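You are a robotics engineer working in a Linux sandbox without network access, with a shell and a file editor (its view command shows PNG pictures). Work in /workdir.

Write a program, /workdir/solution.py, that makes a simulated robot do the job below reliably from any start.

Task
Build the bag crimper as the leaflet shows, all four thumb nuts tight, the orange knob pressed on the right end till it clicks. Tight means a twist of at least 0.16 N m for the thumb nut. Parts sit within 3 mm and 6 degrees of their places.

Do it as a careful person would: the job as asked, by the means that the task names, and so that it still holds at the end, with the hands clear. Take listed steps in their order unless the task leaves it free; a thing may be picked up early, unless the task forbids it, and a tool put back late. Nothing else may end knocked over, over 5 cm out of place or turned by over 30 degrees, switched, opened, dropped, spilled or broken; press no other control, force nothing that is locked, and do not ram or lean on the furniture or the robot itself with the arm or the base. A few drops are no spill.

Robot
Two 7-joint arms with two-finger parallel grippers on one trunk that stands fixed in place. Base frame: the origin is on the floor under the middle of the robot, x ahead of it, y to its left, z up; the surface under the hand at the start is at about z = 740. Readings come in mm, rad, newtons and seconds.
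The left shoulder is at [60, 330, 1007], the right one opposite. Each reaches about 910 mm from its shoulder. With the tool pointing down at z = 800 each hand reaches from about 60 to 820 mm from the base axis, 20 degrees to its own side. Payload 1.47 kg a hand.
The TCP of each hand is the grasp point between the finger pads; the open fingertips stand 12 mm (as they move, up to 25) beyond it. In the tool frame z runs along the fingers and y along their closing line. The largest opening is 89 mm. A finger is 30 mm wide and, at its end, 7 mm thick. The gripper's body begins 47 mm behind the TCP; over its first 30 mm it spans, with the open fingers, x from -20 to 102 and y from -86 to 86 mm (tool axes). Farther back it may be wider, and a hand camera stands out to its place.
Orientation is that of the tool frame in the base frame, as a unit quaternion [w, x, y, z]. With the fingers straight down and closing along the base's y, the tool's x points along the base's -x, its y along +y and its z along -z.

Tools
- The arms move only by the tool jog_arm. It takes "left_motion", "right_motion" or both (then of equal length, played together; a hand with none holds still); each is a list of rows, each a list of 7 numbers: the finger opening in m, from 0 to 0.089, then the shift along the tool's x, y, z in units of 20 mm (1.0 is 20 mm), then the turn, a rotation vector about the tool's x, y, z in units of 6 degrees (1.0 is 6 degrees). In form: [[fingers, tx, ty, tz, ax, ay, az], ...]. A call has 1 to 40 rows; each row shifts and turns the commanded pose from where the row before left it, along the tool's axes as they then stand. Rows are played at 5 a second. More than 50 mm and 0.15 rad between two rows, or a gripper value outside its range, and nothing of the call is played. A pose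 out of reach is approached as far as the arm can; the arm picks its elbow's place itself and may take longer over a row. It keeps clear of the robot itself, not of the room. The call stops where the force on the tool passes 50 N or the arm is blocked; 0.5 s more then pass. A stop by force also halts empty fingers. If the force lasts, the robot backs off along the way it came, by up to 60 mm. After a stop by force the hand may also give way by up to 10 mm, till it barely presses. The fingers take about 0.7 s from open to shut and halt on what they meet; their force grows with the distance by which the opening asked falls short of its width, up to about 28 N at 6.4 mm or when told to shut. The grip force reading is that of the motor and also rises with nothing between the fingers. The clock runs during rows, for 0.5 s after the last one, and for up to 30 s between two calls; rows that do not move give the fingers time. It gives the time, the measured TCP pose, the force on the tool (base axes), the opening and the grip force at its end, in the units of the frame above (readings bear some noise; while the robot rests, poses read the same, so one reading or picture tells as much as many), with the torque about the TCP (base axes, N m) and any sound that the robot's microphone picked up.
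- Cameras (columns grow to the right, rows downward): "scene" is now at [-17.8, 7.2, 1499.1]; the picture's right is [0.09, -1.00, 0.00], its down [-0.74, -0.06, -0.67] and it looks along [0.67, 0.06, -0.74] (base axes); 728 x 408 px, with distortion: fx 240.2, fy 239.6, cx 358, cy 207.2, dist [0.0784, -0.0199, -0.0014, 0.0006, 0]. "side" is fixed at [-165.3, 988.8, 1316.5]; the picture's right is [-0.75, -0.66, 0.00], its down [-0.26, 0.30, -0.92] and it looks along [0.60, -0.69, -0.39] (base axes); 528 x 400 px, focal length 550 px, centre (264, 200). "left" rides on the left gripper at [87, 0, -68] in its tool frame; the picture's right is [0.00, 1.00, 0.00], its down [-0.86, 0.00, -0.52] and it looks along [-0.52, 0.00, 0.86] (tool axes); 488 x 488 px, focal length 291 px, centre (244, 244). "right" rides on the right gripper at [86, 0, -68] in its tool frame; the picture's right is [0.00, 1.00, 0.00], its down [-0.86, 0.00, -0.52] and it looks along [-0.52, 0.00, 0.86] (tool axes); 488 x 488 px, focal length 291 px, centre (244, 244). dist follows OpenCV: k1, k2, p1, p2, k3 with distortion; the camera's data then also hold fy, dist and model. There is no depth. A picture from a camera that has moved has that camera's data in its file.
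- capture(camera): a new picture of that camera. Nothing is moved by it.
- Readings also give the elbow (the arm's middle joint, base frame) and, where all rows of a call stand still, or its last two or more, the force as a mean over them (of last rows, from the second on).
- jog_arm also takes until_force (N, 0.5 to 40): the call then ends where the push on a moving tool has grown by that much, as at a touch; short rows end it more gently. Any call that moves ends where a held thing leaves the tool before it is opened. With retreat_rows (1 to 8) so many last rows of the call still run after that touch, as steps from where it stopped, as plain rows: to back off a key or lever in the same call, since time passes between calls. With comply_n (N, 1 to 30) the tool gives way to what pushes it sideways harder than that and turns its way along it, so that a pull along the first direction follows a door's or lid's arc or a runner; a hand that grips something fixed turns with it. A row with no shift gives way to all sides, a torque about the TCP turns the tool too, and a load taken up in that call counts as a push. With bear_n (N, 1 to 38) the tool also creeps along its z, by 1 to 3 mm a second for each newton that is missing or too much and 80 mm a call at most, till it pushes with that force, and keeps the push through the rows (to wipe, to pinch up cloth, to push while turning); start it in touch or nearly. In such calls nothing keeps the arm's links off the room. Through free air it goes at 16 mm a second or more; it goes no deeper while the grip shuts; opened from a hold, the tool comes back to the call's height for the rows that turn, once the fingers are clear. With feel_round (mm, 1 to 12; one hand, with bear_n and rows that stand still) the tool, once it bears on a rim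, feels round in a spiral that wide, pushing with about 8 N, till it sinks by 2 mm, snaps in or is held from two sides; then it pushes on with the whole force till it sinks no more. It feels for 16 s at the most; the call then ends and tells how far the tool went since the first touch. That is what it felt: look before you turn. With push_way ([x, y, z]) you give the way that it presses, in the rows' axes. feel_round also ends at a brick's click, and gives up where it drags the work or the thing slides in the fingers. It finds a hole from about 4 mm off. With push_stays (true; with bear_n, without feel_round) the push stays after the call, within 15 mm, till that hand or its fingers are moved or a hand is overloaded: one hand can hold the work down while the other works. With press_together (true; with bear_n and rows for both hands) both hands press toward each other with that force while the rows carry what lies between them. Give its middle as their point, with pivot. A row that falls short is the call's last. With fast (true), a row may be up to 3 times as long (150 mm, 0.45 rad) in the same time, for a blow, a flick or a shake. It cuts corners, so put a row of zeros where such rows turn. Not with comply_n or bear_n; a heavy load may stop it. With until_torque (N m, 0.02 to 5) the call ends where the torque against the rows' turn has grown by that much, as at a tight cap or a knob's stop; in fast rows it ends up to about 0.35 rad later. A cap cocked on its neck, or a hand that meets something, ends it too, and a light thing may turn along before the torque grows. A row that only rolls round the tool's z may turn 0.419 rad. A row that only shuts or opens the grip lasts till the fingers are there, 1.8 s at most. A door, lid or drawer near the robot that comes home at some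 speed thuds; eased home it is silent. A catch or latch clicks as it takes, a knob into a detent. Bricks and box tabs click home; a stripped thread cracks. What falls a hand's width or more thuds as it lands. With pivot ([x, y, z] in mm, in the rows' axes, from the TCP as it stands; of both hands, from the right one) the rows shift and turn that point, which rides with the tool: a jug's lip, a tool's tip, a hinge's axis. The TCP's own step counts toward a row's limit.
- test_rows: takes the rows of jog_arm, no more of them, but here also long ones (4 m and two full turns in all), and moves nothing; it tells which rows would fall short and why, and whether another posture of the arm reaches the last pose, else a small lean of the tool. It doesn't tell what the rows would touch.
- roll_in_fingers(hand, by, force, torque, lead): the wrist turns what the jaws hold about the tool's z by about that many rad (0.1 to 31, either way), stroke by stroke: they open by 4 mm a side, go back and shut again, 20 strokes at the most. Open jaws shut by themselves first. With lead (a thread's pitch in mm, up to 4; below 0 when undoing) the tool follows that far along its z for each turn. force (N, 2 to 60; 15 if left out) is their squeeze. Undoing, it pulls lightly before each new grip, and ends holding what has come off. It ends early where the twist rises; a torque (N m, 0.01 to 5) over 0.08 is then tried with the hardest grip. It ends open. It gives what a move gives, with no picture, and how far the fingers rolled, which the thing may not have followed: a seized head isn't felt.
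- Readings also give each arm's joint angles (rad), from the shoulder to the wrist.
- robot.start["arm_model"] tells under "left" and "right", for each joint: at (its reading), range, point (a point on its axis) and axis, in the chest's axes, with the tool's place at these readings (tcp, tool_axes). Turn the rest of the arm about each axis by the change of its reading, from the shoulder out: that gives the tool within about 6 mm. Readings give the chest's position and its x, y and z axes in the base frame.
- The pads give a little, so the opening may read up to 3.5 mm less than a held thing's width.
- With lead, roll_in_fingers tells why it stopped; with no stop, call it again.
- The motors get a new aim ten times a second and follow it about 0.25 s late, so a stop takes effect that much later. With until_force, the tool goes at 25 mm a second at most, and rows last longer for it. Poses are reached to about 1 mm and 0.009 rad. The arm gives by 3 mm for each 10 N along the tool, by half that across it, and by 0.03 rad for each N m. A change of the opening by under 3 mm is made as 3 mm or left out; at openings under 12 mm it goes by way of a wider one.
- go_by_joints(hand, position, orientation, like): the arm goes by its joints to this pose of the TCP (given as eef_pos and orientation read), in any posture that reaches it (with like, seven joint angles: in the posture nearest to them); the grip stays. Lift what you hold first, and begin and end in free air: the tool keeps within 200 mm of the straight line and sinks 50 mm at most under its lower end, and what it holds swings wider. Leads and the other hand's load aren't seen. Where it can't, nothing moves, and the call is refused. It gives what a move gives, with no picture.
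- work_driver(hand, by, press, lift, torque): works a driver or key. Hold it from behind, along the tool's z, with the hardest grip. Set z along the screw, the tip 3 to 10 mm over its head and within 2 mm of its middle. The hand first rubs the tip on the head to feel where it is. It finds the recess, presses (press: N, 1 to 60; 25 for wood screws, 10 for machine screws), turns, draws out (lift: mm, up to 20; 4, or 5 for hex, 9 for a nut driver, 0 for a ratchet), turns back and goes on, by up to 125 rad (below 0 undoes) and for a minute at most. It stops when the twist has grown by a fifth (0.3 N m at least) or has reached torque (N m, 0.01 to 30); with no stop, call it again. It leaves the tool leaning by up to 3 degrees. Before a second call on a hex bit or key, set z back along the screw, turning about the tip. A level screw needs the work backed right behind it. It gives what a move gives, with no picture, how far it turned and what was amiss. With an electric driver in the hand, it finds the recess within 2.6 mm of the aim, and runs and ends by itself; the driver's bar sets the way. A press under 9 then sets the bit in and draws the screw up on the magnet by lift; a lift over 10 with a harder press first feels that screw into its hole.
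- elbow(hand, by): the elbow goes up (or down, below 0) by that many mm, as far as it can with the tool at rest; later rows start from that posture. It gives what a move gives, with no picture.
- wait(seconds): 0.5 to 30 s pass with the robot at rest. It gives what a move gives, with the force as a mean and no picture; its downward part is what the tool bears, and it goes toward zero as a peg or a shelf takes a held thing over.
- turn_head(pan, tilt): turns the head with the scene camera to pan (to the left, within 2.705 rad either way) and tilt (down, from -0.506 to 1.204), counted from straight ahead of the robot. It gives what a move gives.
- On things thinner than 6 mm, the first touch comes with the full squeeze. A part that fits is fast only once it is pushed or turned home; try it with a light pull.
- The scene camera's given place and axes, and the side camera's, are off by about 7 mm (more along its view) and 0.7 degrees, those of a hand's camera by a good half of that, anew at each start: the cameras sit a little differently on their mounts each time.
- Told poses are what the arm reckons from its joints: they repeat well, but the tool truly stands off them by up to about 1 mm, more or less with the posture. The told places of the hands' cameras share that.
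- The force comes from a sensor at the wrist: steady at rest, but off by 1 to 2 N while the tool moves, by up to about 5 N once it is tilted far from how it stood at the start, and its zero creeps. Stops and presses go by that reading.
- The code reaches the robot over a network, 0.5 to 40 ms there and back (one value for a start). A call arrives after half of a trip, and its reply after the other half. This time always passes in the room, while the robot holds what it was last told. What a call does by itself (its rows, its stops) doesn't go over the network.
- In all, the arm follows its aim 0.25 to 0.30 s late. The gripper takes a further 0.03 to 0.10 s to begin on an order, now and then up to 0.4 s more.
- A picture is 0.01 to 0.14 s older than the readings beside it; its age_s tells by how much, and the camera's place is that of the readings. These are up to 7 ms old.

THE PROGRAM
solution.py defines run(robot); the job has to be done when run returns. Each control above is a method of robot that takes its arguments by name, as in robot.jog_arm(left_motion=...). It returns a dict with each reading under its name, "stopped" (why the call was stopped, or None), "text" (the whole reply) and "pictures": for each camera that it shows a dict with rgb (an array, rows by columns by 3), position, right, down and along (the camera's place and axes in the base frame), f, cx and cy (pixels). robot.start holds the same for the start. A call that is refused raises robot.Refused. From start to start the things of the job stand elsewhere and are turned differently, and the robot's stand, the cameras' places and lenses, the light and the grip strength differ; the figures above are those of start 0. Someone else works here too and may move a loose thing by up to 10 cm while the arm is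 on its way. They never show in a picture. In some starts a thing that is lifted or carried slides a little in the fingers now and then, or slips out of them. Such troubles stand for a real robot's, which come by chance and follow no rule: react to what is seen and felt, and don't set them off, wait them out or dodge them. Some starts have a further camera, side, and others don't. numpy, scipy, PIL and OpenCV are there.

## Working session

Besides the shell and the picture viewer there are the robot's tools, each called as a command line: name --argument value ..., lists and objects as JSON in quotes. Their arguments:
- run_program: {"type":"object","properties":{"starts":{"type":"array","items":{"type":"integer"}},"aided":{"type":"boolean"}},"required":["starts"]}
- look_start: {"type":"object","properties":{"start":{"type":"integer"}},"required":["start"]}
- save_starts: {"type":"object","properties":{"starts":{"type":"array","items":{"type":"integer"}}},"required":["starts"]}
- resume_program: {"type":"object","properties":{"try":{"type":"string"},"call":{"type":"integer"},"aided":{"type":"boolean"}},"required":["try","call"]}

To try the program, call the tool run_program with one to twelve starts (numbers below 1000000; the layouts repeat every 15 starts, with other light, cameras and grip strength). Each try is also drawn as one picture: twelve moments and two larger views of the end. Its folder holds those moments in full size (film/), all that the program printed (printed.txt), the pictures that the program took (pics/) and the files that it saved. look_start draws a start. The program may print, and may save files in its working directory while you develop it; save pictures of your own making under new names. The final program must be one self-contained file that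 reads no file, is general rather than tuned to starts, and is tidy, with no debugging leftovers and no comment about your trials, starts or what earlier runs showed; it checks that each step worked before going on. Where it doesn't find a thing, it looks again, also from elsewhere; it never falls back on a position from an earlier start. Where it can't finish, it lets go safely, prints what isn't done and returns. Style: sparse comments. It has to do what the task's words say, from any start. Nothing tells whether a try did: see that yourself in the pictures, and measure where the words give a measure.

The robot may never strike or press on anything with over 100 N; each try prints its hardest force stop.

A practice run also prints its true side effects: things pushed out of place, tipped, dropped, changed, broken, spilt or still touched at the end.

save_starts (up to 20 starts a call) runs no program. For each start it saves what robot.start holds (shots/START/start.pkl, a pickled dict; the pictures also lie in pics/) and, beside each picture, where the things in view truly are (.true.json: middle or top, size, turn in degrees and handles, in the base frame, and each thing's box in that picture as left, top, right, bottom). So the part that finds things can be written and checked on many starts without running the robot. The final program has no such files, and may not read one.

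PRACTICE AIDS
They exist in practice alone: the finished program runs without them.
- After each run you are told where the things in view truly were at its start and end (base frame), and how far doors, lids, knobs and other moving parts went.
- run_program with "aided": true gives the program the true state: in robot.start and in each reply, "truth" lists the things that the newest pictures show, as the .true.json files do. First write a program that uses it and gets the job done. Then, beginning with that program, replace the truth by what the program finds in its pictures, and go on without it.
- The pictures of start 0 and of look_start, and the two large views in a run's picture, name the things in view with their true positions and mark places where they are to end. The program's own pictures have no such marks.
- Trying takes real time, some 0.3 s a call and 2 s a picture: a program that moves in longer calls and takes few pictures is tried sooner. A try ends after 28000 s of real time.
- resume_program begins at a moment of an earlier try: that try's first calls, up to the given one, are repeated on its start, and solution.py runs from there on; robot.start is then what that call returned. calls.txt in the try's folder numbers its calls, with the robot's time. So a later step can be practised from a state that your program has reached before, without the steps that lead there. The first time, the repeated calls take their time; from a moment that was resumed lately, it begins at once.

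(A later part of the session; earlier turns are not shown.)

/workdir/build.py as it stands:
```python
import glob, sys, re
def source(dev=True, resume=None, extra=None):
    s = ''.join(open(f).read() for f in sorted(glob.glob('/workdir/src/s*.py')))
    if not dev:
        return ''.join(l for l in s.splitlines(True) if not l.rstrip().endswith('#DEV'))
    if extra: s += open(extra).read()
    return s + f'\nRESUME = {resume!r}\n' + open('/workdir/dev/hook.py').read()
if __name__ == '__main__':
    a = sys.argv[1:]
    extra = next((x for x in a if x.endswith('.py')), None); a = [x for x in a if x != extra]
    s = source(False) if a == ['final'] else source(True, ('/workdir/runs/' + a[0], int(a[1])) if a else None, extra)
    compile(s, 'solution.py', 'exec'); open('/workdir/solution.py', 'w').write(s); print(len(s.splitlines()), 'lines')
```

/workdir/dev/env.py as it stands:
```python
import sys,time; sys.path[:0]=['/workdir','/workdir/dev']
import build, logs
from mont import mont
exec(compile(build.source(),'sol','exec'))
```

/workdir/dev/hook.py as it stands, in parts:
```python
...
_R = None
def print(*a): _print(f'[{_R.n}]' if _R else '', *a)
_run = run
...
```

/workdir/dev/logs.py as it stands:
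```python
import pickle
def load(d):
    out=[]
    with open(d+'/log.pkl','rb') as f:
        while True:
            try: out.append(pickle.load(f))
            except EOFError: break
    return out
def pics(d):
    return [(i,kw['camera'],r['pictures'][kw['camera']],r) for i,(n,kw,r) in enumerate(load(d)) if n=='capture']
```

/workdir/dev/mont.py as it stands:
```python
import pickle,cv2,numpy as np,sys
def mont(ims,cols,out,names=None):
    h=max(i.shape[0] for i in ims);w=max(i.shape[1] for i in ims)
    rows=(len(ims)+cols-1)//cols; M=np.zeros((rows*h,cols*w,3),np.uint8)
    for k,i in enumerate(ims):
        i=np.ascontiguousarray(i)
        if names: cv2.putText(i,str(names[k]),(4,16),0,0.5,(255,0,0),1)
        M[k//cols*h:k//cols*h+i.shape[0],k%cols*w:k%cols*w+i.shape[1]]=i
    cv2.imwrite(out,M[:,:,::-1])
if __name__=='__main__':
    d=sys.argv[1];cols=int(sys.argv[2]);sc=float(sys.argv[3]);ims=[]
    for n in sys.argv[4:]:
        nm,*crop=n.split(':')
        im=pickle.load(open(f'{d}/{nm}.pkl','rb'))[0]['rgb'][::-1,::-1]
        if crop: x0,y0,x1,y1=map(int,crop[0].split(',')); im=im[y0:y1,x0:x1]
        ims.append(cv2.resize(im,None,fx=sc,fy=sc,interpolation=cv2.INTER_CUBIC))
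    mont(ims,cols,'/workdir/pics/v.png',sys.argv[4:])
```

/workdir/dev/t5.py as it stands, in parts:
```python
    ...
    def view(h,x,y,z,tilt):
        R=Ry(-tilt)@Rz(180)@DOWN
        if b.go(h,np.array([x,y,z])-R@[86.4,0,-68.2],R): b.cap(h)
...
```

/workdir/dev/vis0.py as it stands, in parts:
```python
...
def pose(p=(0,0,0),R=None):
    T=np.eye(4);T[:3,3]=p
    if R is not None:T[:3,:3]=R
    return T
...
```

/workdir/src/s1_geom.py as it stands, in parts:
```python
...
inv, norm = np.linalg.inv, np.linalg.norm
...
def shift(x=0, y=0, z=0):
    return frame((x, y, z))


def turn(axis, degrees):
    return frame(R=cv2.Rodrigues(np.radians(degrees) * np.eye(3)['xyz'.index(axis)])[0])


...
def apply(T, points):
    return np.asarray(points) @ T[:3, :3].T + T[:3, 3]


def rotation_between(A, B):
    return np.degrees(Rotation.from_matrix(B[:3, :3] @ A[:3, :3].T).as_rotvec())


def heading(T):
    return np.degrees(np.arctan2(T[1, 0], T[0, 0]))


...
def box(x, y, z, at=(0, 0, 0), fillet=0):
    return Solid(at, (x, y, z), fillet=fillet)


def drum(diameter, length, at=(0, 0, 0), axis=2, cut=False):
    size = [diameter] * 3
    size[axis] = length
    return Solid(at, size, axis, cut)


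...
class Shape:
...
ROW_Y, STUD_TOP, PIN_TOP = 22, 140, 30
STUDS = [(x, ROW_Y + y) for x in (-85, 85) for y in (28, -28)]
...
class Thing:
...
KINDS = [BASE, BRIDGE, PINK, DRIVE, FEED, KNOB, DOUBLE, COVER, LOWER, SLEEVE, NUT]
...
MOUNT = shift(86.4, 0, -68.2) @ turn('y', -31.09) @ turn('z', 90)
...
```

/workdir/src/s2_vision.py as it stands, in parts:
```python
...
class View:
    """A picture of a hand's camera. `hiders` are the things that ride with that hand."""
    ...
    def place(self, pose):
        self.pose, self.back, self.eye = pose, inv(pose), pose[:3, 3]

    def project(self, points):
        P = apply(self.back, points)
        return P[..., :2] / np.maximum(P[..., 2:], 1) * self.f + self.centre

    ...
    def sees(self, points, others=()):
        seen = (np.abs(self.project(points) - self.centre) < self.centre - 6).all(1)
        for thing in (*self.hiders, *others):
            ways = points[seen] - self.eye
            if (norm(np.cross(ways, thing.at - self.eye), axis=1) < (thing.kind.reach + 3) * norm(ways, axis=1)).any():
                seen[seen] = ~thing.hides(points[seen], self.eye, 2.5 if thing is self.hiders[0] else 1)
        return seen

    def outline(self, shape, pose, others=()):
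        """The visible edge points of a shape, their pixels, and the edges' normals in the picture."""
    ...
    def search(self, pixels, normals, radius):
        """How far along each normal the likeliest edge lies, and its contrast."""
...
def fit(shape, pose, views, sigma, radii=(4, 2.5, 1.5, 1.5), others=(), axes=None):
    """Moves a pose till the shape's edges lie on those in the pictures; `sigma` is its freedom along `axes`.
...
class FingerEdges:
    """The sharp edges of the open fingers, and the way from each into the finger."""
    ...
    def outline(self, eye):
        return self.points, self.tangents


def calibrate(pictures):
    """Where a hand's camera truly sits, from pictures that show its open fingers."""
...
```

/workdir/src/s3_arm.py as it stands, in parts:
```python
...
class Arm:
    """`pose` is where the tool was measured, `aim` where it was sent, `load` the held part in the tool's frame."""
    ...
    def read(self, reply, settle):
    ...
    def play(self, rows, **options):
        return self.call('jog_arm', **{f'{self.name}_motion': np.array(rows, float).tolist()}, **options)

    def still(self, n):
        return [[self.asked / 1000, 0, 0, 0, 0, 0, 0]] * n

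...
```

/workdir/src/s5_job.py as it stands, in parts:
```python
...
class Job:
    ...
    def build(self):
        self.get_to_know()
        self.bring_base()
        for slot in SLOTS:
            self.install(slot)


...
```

View /workdir/pics/v.png

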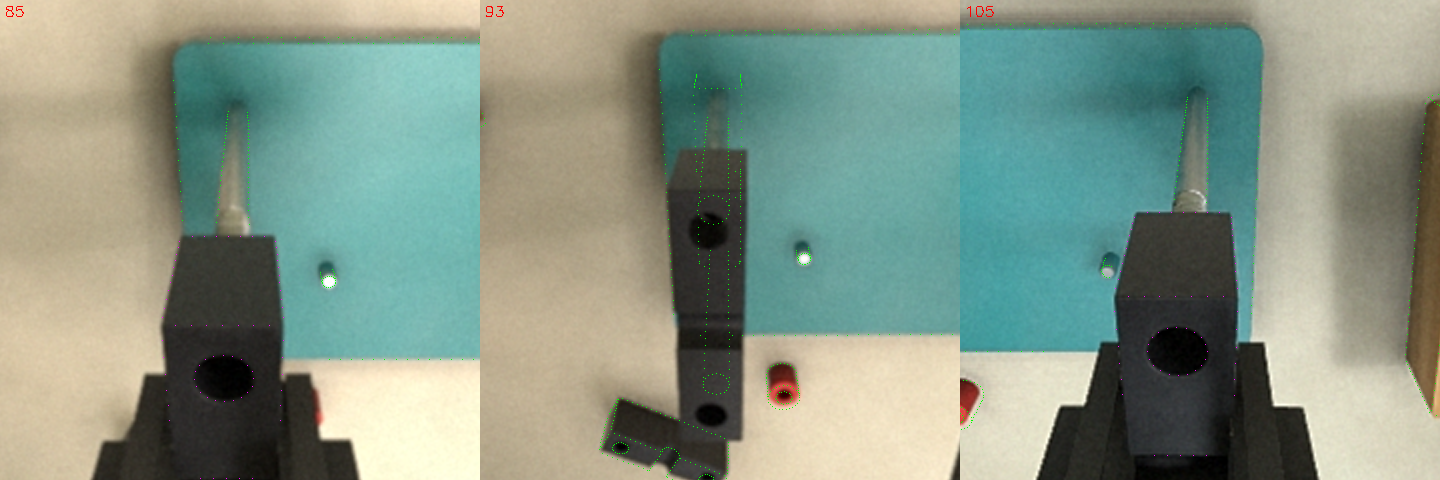

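```bash
cd /workdir && python - <<'EOF'
exec(open('dev/env.py').read())
import pickle,glob
ims=[]
B=shift(685,-80,740)@turn('z',-98)
C=[]
for f in glob.glob('runs/00[234]_start0/*.pkl'):
    p=pickle.load(open(f,'rb'))[0]
    v=View(p,89,MOUNT)
    for s in STUDS:
        P=apply(B,[(*s,140),(*s,110)])
        if v.sees(P).all():
            u=v.project(P); C.append((norm(u[0]-u[1]),f,v,u))
C.sort(key=lambda c:-c[0])
for l,f,v,u in C[:4]:
    c=u.mean(0); a=np.degrees(np.arctan2(*(u[1]-u[0])))
    M=cv2.getRotationMatrix2D(tuple(c),-a,400/l/1.5); M[:,2]+=(130,220)-c
    ims.append(cv2.warpAffine(np.uint8(v.image),M,(260,440),flags=cv2.INTER_CUBIC)); print(f,l)
mont(ims,4,'pics/v.png')
EOF
```

```text
 runs/002_start0/c.pkl 54.47887608375853
 runs/004_start0/R4.pkl 44.80896182021137
 runs/004_start0/R5.pkl 40.9947682019417
 runs/002_start0/b.pkl 40.65226886941214
```

View /workdir/pics/v.png

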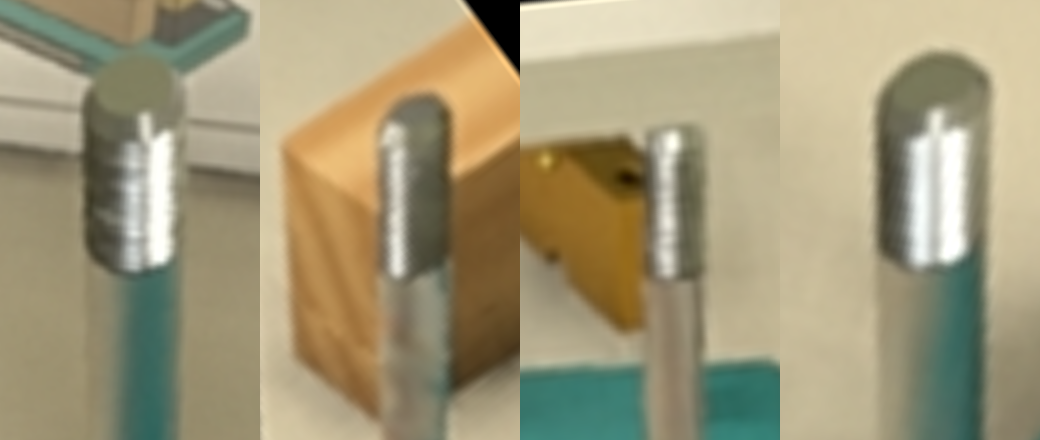

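```bash
cd /workdir
cat > dev/x3.py <<'EOF'
def say(arm,tag):
    extra=[l for l in arm.text.splitlines() if not l.startswith(('left','right','chest','head'))]
    print(tag, arm.pose[:3,3].round(1), arm.force, arm.torque, arm.opening, ' | '.join(extra)[:330])
def run(robot):
    arm=Arm(robot,'right'); arm.asked=0
    say(arm,'start')
    for i in range(3):
        arm.play(arm.still(2), bear_n=8, feel_round=4); say(arm,'feel')
        if arm.pose[2,3]<860: break
    try: robot.capture(camera='right')
    except Exception: pass
EOF
python build.py dev/x3.py
```

```text
1313 lines
```

resume_program --try "009_start9" --call 106 --aided true

```text
start 9: the program ran to its end; ended at 200 s after 2 calls; force stops 0; side effects: press base is still touched; press low0 is still touched; picture: runs/010_start9/film.png
truly, at the start (base frame, mm): crimper base middle [626.0, -41.0, 810.0], turned -82.0 degrees; feed block middle [371.0, -272.0, 762.0], turned -11.0 degrees; lower bearing middle [428.0, -84.0, 755.0], turned -80.0 degrees; lower bearing middle [466.0, 106.0, 755.0], turned -124.0 degrees; double bearing middle [455.0, 295.0, 755.0], turned 176.0 degrees; double bearing middle [555.0, 132.0, 755.0], turned -175.0 degrees; bearing cover middle [538.0, 353.0, 749.0], turned 110.0 degrees; bearing cover middle [623.0, 426.0, 749.0], turned -172.0 degrees; long axle roller middle [636.0, -278.0, 764.0], turned -97.0 degrees; pink roller middle [640.0, -341.0, 764.0], turned -97.0 degrees; spring sleeve middle [448.0, 187.0, 750.0], turned 91.0 degrees; spring sleeve middle [410.0, -41.0, 750.0], turned 96.0 degrees; spring sleeve middle [492.0, 413.0, 750.0], turned 40.0 degrees; spring sleeve middle [733.0, 431.0, 750.0], turned -10.0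 degrees; crimper bridge middle [834.0, -492.0, 747.0], turned 66.0 degrees; thumb nut middle [656.0, 147.0, 748.0], turned -119.0 degrees
truly, at the end (base frame, mm): crimper base middle [456.0, -81.0, 810.0], turned -108.0 degrees; feed block middle [371.0, -272.0, 762.0], turned -11.0 degrees; lower bearing middle [451.0, -168.0, 814.0], turned -108.0 degrees; lower bearing middle [503.0, -6.0, 879.0], turned -108.0 degrees; double bearing middle [455.0, 295.0, 755.0], turned 176.0 degrees; double bearing middle [555.0, 132.0, 755.0], turned -175.0 degrees; bearing cover middle [538.0, 353.0, 749.0], turned 110.0 degrees; bearing cover middle [623.0, 426.0, 749.0], turned -172.0 degrees; long axle roller middle [636.0, -278.0, 764.0], turned -97.0 degrees; pink roller middle [640.0, -341.0, 764.0], turned -97.0 degrees; spring sleeve middle [448.0, 187.0, 750.0], turned 91.0 degrees; spring sleeve middle [361.0, 1.0, 750.0], turned 96.0 degrees; spring sleeve middle [492.0, 413.0, 750.0], turned 40.0 degrees; spring sleeve middle [733.0, 431.0, 750.0], turned -10.0 degrees; crimper bridge middle [834.0, -492.0, 747.0], turned 66.0 degrees; thumb nut middle [656.0, 147.0, 748.0], turned -119.0 degrees
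[0] start [ 451.9 -168.1  912.9] [-0.5  0.  -0.1] [-0.01  0.09  0.02] 18.0 t: 188.5 | stopped in row 8 (right hand): the force on the tool changed by as much as was asked; the commanded pose now lies on the row's line, as far along as the tool got
[1] feel [ 450.2 -168.   832.6] [ 0.7  0.3 -0.2] [-0.03  0.11  0.01] 18.0 t: 200.1 | the right tool went since the first touch: [-1.7, -0.1, -64.9]
[2] END sim 200.1 real 27 cpu 0
```

```bash
cd /workdir && cat > dev/x4.py <<'EOF'
import pickle
_V=[]
_cb=Job.check_base
def cb(self,view):
    _cb(self,view); _V.append((_R.n,view,self.base.pose,[(t.kind.name if hasattr(t.kind,'name') else None,t.pose) for t in view.hiders[1:]]))
    pickle.dump([(n,v.image.astype('u1'),v.pose,v.tool,B,H) for n,v,B,H in _V],open('/workdir/pics/base_%s.pkl'%sys.argv[1],'wb'))
Job.check_base=cb
EOF
python dev/replay.py 009_start9 dev/x4.py >/dev/null & python dev/replay.py 009_start14 dev/x4.py > /dev/null; wait
cat > dev/tb.py <<'EOF'
exec(open('dev/env.py').read())
import pickle
def views(run):
    out={}
    for n,im,pose,tool,B,H in pickle.load(open(f'pics/base_{run}.pkl','rb')):
        v=View(dict(rgb=im,f=291.,cx=244.,cy=244.,position=[0,0,0],right=[1,0,0],down=[0,1,0],along=[0,0,1]),18 if H else 89,MOUNT)
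        v.tool=tool; v.place(pose); v.hiders[0].pose=tool
        v.hiders+=[Thing([k for k in KINDS if k.name==nm][0],P) for nm,P in H]; out[n]=(v,B)
    return out
def base(rings):
    S=[box(219.5, 149.5, 15.3, (0, 0, 10.35), fillet=10)]+[drum(6, PIN_TOP - 18, (x, -22, PIN_TOP / 2 + 9)) for x in (-45, 45)]
    for x,y in STUDS:
        S+=[drum(7.8,105.3,(x,y,71.15)),drum(7.8,15,(x,y,131.5))] if rings else [drum(7.8, STUD_TOP - 18.5, (x, y, STUD_TOP / 2 + 8.75))]
    return Shape(S)
if __name__=='__main__':
  for run,ns,x in(('009_start9',(83,85),-85),('009_start9',(103,105),85),('009_start14',(145,147),-85)):
    V=views(run); print(run,ns)
    for rings in(0,1):
      for sig in((30,30,.5,.1,.1,20),(30,30,3,1,1,20)):
        o=[]
        for vs in([ns[0]],[ns[1]],ns):
            P,sh,c=fit(base(rings),V[vs[0]][1],[V[n][0] for n in vs],sig,(3,2,1.5,1.5,1.5))
            v=V[ns[1]][0]; d=apply(inv(v.tool),apply(P,(x,22,132)))-apply(inv(v.tool),v.hiders[1].at)
            o.append(f'{d.round(2)} z{P[2,3]:.1f} t{rotation_between(turn("z",heading(P)),P)[:2].round(2)} {sh:.2f}')
        print(' ',rings,sig[3],*o,sep=' | ')
EOF
python dev/tb.py
```

```text
 009_start9 (83, 85)Traceback (most recent call last):
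  File "/workdir/dev/tb.py", line 25, in <module>
    print(' ',rings,sig[3],*o,sep=' | ')
    ~~~~~^^^^^^^^^^^^^^^^^^^^^^^^^^^^^^^
TypeError: print() got an unexpected keyword argument 'sep'
```

```bash
cd /workdir && sed -i "s/def print(\*a): _print(f'\[{_R.n}\]' if _R else '', \*a)/def print(*a, **k): _print(f'[{_R.n}]' if _R else '', *a, **k)/" dev/hook.py && python dev/tb.py
```

```text
 009_start9 (83, 85)
 |   | 0 | 0.1 | [-0.12 -0.23 35.45] z737.8 t[ 0.24 -0.05] 0.86 | [-0.41  0.18 35.51] z737.7 t[ 0.26 -0.05] 0.81 | [-0.23 -0.08 35.46] z737.8 t[ 0.24 -0.02] 0.82
 |   | 0 | 1 | [-0.27 -0.18 35.86] z737.4 t[ 0.22 -0.04] 0.84 | [-0.2   0.15 35.88] z737.5 t[0.26 0.11] 0.82 | [-0.22 -0.07 35.83] z737.5 t[0.24 0.07] 0.83
 |   | 1 | 0.1 | [ 0.13 -0.19 35.41] z737.8 t[ 0.25 -0.03] 0.86 | [-0.33  0.12 35.52] z737.7 t[ 0.24 -0.03] 0.81 | [-0.09 -0.04 35.41] z737.9 t[ 0.24 -0.01] 0.82
 |   | 1 | 1 | [ 0.28 -0.23 36.25] z737.2 t[0.22 0.21] 0.84 | [-0.06  0.07 36.06] z737.4 t[0.22 0.19] 0.84 | [ 0.18 -0.12 36.11] z737.4 t[0.23 0.25] 0.83
 009_start9 (103, 105)
 |   | 0 | 0.1 | [ 0.85 -0.13 34.6 ] z739.0 t[ 0.33 -0.  ] 0.90 | [ 0.93  0.63 33.99] z739.5 t[0.25 0.05] 0.89 | [ 0.75  0.37 34.25] z739.3 t[0.33 0.01] 0.83
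 |   | 0 | 1 | [ 0.68 -0.15 32.5 ] z740.7 t[ 0.07 -0.24] 0.91 | [ 0.19  0.51 32.11] z740.9 t[-0.03 -0.43] 0.94 | [ 0.61  0.38 33.03] z740.3 t[ 0.18 -0.19] 0.88
 |   | 1 | 0.1 | [ 0.74 -0.13 34.4 ] z739.2 t[ 0.35 -0.06] 0.90 | [ 0.75  0.49 33.83] z739.7 t[ 0.27 -0.01] 0.90 | [ 0.68  0.13 34.06] z739.5 t[ 0.3  -0.05] 0.84
 |   | 1 | 1 | [ 1.04 -0.03 32.85] z740.5 t[ 0.18 -0.2 ] 0.91 | [ 0.81  0.59 32.49] z740.7 t[ 0.09 -0.21] 0.94 | [ 0.75  0.3  33.15] z740.2 t[ 0.19 -0.15] 0.88
 009_start14 (145, 147)
 |   | 0 | 0.1 | [-0.25 -0.46 35.34] z739.2 t[-0.08  0.03] 0.94 | [-0.42 -0.45 35.36] z739.2 t[-0.09 -0.02] 0.95 | [-0.31 -0.46 35.41] z739.2 t[-0.09  0.02] 0.95
 |   | 0 | 1 | [-0.31 -0.46 35.62] z739.0 t[-0.13  0.06] 0.94 | [-0.55 -0.45 35.34] z739.2 t[-0.09 -0.08] 0.95 | [-0.32 -0.48 35.57] z739.1 t[-0.12  0.04] 0.94
 |   | 1 | 0.1 | [-0.13 -0.48 35.28] z739.3 t[-0.07  0.04] 0.95 | [-0.29 -0.5  35.41] z739.2 t[-0.1   0.01] 0.96 | [-0.21 -0.49 35.38] z739.2 t[-0.09  0.04] 0.96
 |   | 1 | 1 | [-0.06 -0.49 35.54] z739.1 t[-0.11  0.12] 0.95 | [-0.28 -0.53 35.6 ] z739.1 t[-0.13  0.05] 0.96 | [-0.19 -0.5  35.54] z739.1 t[-0.11  0.08] 0.95
```

```bash
cd /workdir && grep -v "found\|mount\|base fit" runs/009_start14/printed.txt | sed 's/stopped in row/row/; s/: the force on the tool changed by as much as was asked//; s/np.float64//g' | cut -c1-150 | sed -n 2,44p; python - <<'EOF'
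import sys; sys.path[:0]=['dev']
from logs import *
L=load('runs/009_start14'); t=0
for i,(n,k,r) in enumerate(L):
    if 22<i<52 and n!='capture':
        h=k.get('hand') or [x for x in k if 'motion' in x][0][:-7]
        print(i,n[:3],h[0],len(k.get(h+'_motion',[])),round(r['t']-t,1),r[h+'_eef_pos'],r[h+'_opening'],r[h+'_contact_force'],[l for l in r['text'].splitlines() if 'sound' in l or 'hear' in l])
    t=r.get('t',t) if isinstance(r,dict) else t
EOF
```

```text
[22]  pulls [[85.0, 50.0], [85.0, -6.0]] [[-32.0, 155.0], [-148.0, 48.0]] end [510.28 -26.56  -1.92] ['bearing cover', 'spring sleeve', 'spring sleeve
[24]  take right spring sleeve [487. -91. 750.] slant 0 open 42.0 load [-0.  0. 18.]
[30]    load 0.74 [-8.7 -0.  29.1] change [-8.7 -0.  11.1] [-0.   6.6  0. ] open 17.6
[30]  set down spring sleeve [ 440. -200.  750.] slant 7
[36]  pulls [[85.0, 50.0], [85.0, -6.0]] [[-32.0, 155.0], [-148.0, 48.0]] end [510.28 -26.56  -1.92] ['bearing cover', 'spring sleeve', 'spring sleeve
[39]    lost spring sleeve [ 440. -200.  750.] [(0.51)]
[39]  take right spring sleeve [ 529. -162.  750.] slant 0 open 27.0 load [ 0.  0. 18.]
[45]    load 0.71 [-1.9  0.  20.5] change [-1.9  0.   2.5] [ 0.  11.5 -0. ] open 17.6
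[45]  set down spring sleeve [ 400. -240.  750.] slant 11
[48]    stop row 12 (right hand); the [-0.1  0.2  0.3] [-0.4 -0.  -2. ]
[51]  pulls [[85.0, 50.0], [85.0, -6.0]] [[-32.0, 155.0], [-148.0, 48.0]] end [510.28 -26.56  -1.92] ['bearing cover', 'spring sleeve', 'spring sleeve
[54]    lost lower bearing [ 413. -319.  755.] [(0.0)]
[54]  take right bearing cover [ 449. -148.  749.] slant 0 open 42.0 load [ 0.  0. 19.]
[60]    load 0.99 [-0.   0.  20.1] change [-0.   0.   1.1] [ 0.  -0.5 -0. ] open 17.9
[60]  set down bearing cover [ 360. -160.  749.] slant 1
[63]    stop row 12 (right hand); the [0.5 0.  0.5] [ 0.3 -0.1 -1.6]
[66]  pulls [[85.0, 50.0], [85.0, -6.0]] [[-32.0, 155.0], [-148.0, 48.0]] end [510.28 -26.56  -1.92] ['spring sleeve', 'spring sleeve'] 2
[69]  take left spring sleeve [597.  65. 750.] slant 0 open 42.0 load [ 0.  0. 18.]
[75]    load 0.83 [-3.7  0.  22. ] change [-3.7  0.   4. ] [ 0.  -0.7  0. ] open 17.6
[75]  set down spring sleeve [660. 100. 750.] slant 1
[81]  pulls [[85.0, 50.0], [85.0, -6.0]] [[-32.0, 155.0], [-148.0, 48.0]] end [510.28 -26.56  -1.92] ['spring sleeve'] 1
[85]  take right spring sleeve [655. -46. 750.] slant 0 open 42.0 load [ 0.  0. 18.]
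[91]    load 0.71 [-8.3 -0.  28.9] change [-8.3 -0.  10.9] [-0.   6.8  0. ] open 17.6
[91]  set down spring sleeve [ 440. -280.  750.] slant 7
[94]    stop row 4 (right hand); the  [ 0.2  0.3 -0.2] [  0.2   0.6 -19.7]
[97]  pulls [[85.0, 50.0], [85.0, -6.0]] [[-32.0, 155.0], [-148.0, 48.0]] end [510.28 -26.56  -1.92] [] 0
[103]    pulled right 0 [ 4.5 -5.9 -0.1] [-0.17 -0.08  0.  ] 7.7 [-3.8  8.2  0.6]
[108]    base [607. -80. 740.] -72 expected 598 -73 -69
[108]  pulls [[85.0, 50.0], [-85.0, -6.0]] [[-116.0, 52.0], [0.0, 0.0]] end [508.63 -12.04  -1.5 ] [] 0
[114]    pulled right 0 [ 5.9 -7.5 -0.2] [-0.18 -0.11 -0.02] 7.7 [-3.9  8.1  0.1]
[119]    base [517. -19. 740.] -88 expected 509 -12 -86
[119] SLOT lower bearing at -85, 22
[123]    lost double bearing [ 764. -174.  755.] [(0.0)]
[123]  take left lower bearing [795.  91. 755.] slant 45 open 42.0 load [-4.4 -0.  19.1]
[129]    load 0.91 [-5.7 -0.  20. ] change [-1.3 -0.   0.9] [-0.  -0.1  0. ] open 17.9
[129]  set down lower bearing [680. 180. 755.] slant 45
[138]  take left lower bearing [681. 180. 755.] slant 0 open 42.0 load [ 0.  0. 20.]
[145]    load 0.94 [-1.4  0.  20.8] change [-1.4  0.   0.8] [ 0.  -0.3 -0. ] open 17.9
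[147]    load 0.92 [-1.4  0.  20.8] change [ 0.  0. -0.] [ 0.  0. -0.] open 17.9
[147]    off [-0.3 -0.1 -0.3] drop 12
[148]    in [-0.3 -0.1 -0.9] [-0.1  0.2  0.9]
[149]    stop row 4 (left hand); the c [-0.8  0.9  0.2] [ -0.4   0.2 -90.9]
[150]    stop row 3 (left hand); the c [-0.5  0.7  0.6] [ 0.3  0.  -3.3]
23 go_ r 0 17.3 [489.3, -90.8, 949.9] 89.0 [0.1, -0.1, -0.3] []
25 jog r 6 2.7 [487.1, -91.7, 812.5] 42.2 [-0.5, -0.5, 0.4] []
26 jog r 10 2.6 [487.5, -91.3, 767.8] 42.2 [0.3, -0.4, 0.1] []
27 jog r 1 1.2 [487.5, -91.3, 767.9] 17.6 [0.2, -0.3, -0.2] []
28 jog r 4 1.3 [487.3, -91.7, 792.8] 17.6 [0.0, -0.1, -0.2] []
29 jog r 7 2.1 [487.5, -91.8, 953.3] 17.6 [-0.1, -0.2, -0.2] []
31 go_ r 0 1.7 [451.8, -203.9, 962.2] 17.6 [0.1, -0.1, -0.2] []
32 jog r 7 2.0 [451.8, -203.2, 797.8] 17.6 [0.0, -0.1, 0.2] []
33 jog r 12 2.9 [451.2, -203.4, 775.6] 17.6 [0.0, -0.1, -0.3] []
34 jog r 1 1.0 [451.1, -203.4, 775.6] 27.5 [0.0, 0.0, -0.2] []
35 jog r 4 1.3 [451.5, -203.3, 801.3] 27.5 [-0.1, 0.1, -0.2] []
36 jog r 7 2.0 [451.0, -203.7, 952.2] 27.5 [0.1, -0.2, -0.3] []
37 jog r 1 1.9 [451.3, -203.5, 951.7] 89.0 [0.2, 0.0, -0.3] []
38 go_ r 0 1.2 [529.8, -162.5, 949.6] 89.0 [-0.1, 0.0, -0.3] []
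40 jog r 6 2.9 [529.0, -162.7, 812.6] 26.9 [0.2, 0.1, 0.0] []
41 jog r 10 2.5 [529.5, -163.0, 767.5] 26.9 [0.2, 0.2, 0.3] []
42 jog r 1 1.0 [529.5, -163.0, 767.5] 17.6 [0.3, 0.0, 0.6] []
43 jog r 4 1.3 [529.0, -163.3, 792.6] 17.6 [-0.1, -0.3, -0.4] []
44 jog r 7 2.0 [529.2, -163.2, 953.0] 17.6 [0.1, -0.2, -0.3] []
46 go_ r 0 1.6 [405.9, -238.8, 954.2] 17.6 [0.1, 0.2, -0.2] []
47 jog r 7 2.0 [405.5, -238.5, 789.2] 17.6 [0.0, 0.3, -0.2] []
48 jog r 12 3.1 [406.3, -238.8, 769.2] 17.6 [-0.1, 0.2, 0.3] []
49 jog r 1 1.0 [406.3, -238.8, 769.2] 27.5 [0.1, 0.1, -0.1] []
50 jog r 4 1.3 [406.1, -239.0, 794.0] 27.5 [0.0, 0.2, -0.1] []
51 jog r 7 2.0 [405.5, -239.0, 951.7] 27.5 [0.2, 0.0, -0.5] []
```

```bash
cd /workdir && python - <<'EOF'
import sys; sys.path[:0]=['dev']
from logs import *; from mont import mont; import cv2
L=load('runs/009_start14');L9=load('runs/009_start9')
ims=[cv2.resize(list(l[i][2]['pictures'].values())[0]['rgb'][250:400,175:315],None,fx=2.4,fy=2.4,interpolation=cv2.INTER_CUBIC) for l,i in((L,30),(L,45),(L,75),(L9,30))]
mont(ims,4,'pics/v.png')
EOF
```

```text
(no output)
```

View /workdir/pics/v.png

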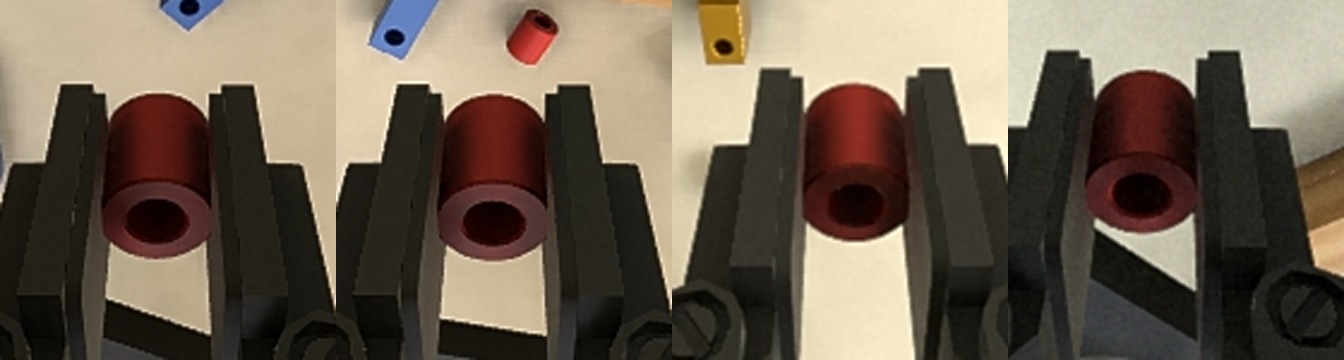

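```bash
cd /workdir && cat > dev/tc.py <<'EOF'
exec(open('dev/env.py').read())
E=FingerEdges(); ims=[]
for run in('009_start9','009_start14'):
  L=logs.load('runs/'+run)
  for h in('left','right'):
    P=[r['pictures'][h] for n,k,r in L[:19] if n=='capture' and k['camera']==h]
    M=calibrate(P); V=[View(p,89,MOUNT) for p in P]
    for v in V: v.place(M); v.hiders=[]
    pts,px,nm=V[0].outline(E,np.eye(4))
    O=np.array([v.search(px,nm,2) for v in V]); off=np.median(O[:,0],0); con=np.median(O[:,1],0)
    inw=((V[0].project(E.points+.1*E.inward)-px)*nm).sum(1)
    off*=np.sign(inw); i=0; o=[]
    for a,b,_ in E.LINES:
        for s in(0,1):
            n=3+int(norm(np.subtract(b,a))/2); o.append(f'{np.median(off[i:i+n]):.2f}/{np.median(con[i:i+n]):.0f}'); i+=n
    print(run,h,(inv(MOUNT)@M)[:3,3].round(1),*o, L[2][2].get(h+'_opening'))
    if h=='left':
        im=cv2.resize(np.uint8(np.clip(V[1].image*2,0,255)),None,fx=3,fy=3,interpolation=cv2.INTER_CUBIC)
        for u in px: x,y=np.int32(np.round((u+.5)*3-.5)); im[y,x]=(255,0,0)
        ims.append(im[860:1400,180:560])
mont(ims,2,'pics/v.png')
EOF
python dev/tc.py
```

```text
Traceback (most recent call last):
  File "/workdir/dev/tc.py", line 11, in <module>
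    inw=((V[0].project(E.points+.1*E.inward)-px)*nm).sum(1)
          ~~~~~~~~~~~~~~~~~~~~~~~~~~~~~~~~~~^~~
ValueError: operands could not be broadcast together with shapes (116,2) (108,2) 
```

View /workdir/pics/v.png

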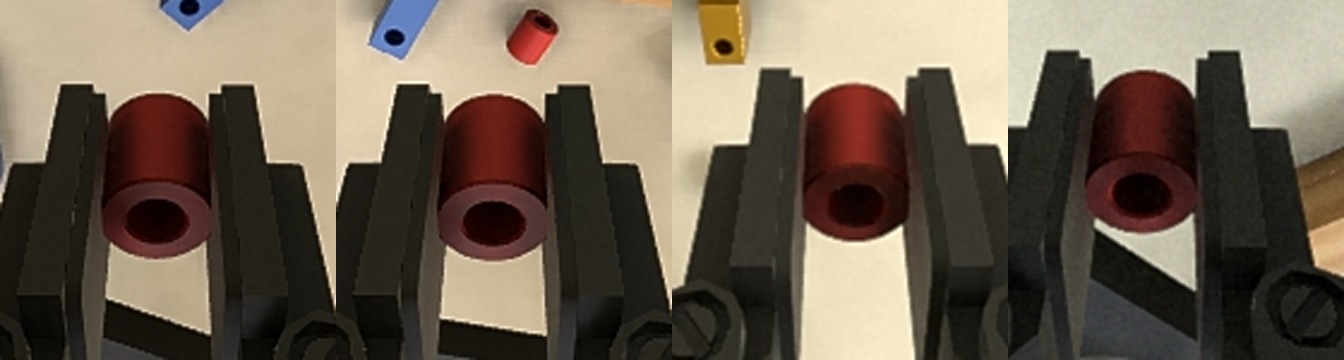

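```bash
cd /workdir && sed -i 's/pts,px,nm=V\[0\].outline(E,np.eye(4))/V[0].sees=lambda p,o=():np.ones(len(p),bool); pts,px,nm=V[0].outline(E,np.eye(4))/; s/im\[y,x\]=(255,0,0)/im[min(y,1463),min(max(x,0),1463)]=(255,0,0)/' dev/tc.py && python dev/tc.py
```

```text
 009_start9 left [ 3.7 -2.6  5.7] 0.07/59 0.01/108 0.26/40 0.14/65 -0.25/67 0.01/108 -0.01/64 0.26/103 0.31/56 -0.04/97 2.00/0 -2.00/0 88.8
 009_start9 right [4.9 3.  3.2] -0.03/134 -0.01/159 -0.01/101 -0.04/134 -0.13/102 0.20/150 -0.52/100 -0.02/175 0.11/164 -0.02/153 -0.04/5 -0.24/7 88.8
 009_start14 left [-2.9  0.   1.3] 0.04/98 -0.02/174 -0.06/84 -0.02/121 0.01/123 -0.07/119 -0.01/122 -0.02/162 -0.03/129 0.12/177 -0.06/6 -0.07/2 89.0
 009_start14 right [ 1.4 -2.2  4.2] -0.10/199 0.06/213 -0.17/105 -0.08/182 0.12/193 0.01/181 -0.18/195 0.09/221 -0.21/207 -0.04/228 1.40/58 -0.68/1 89.0
```

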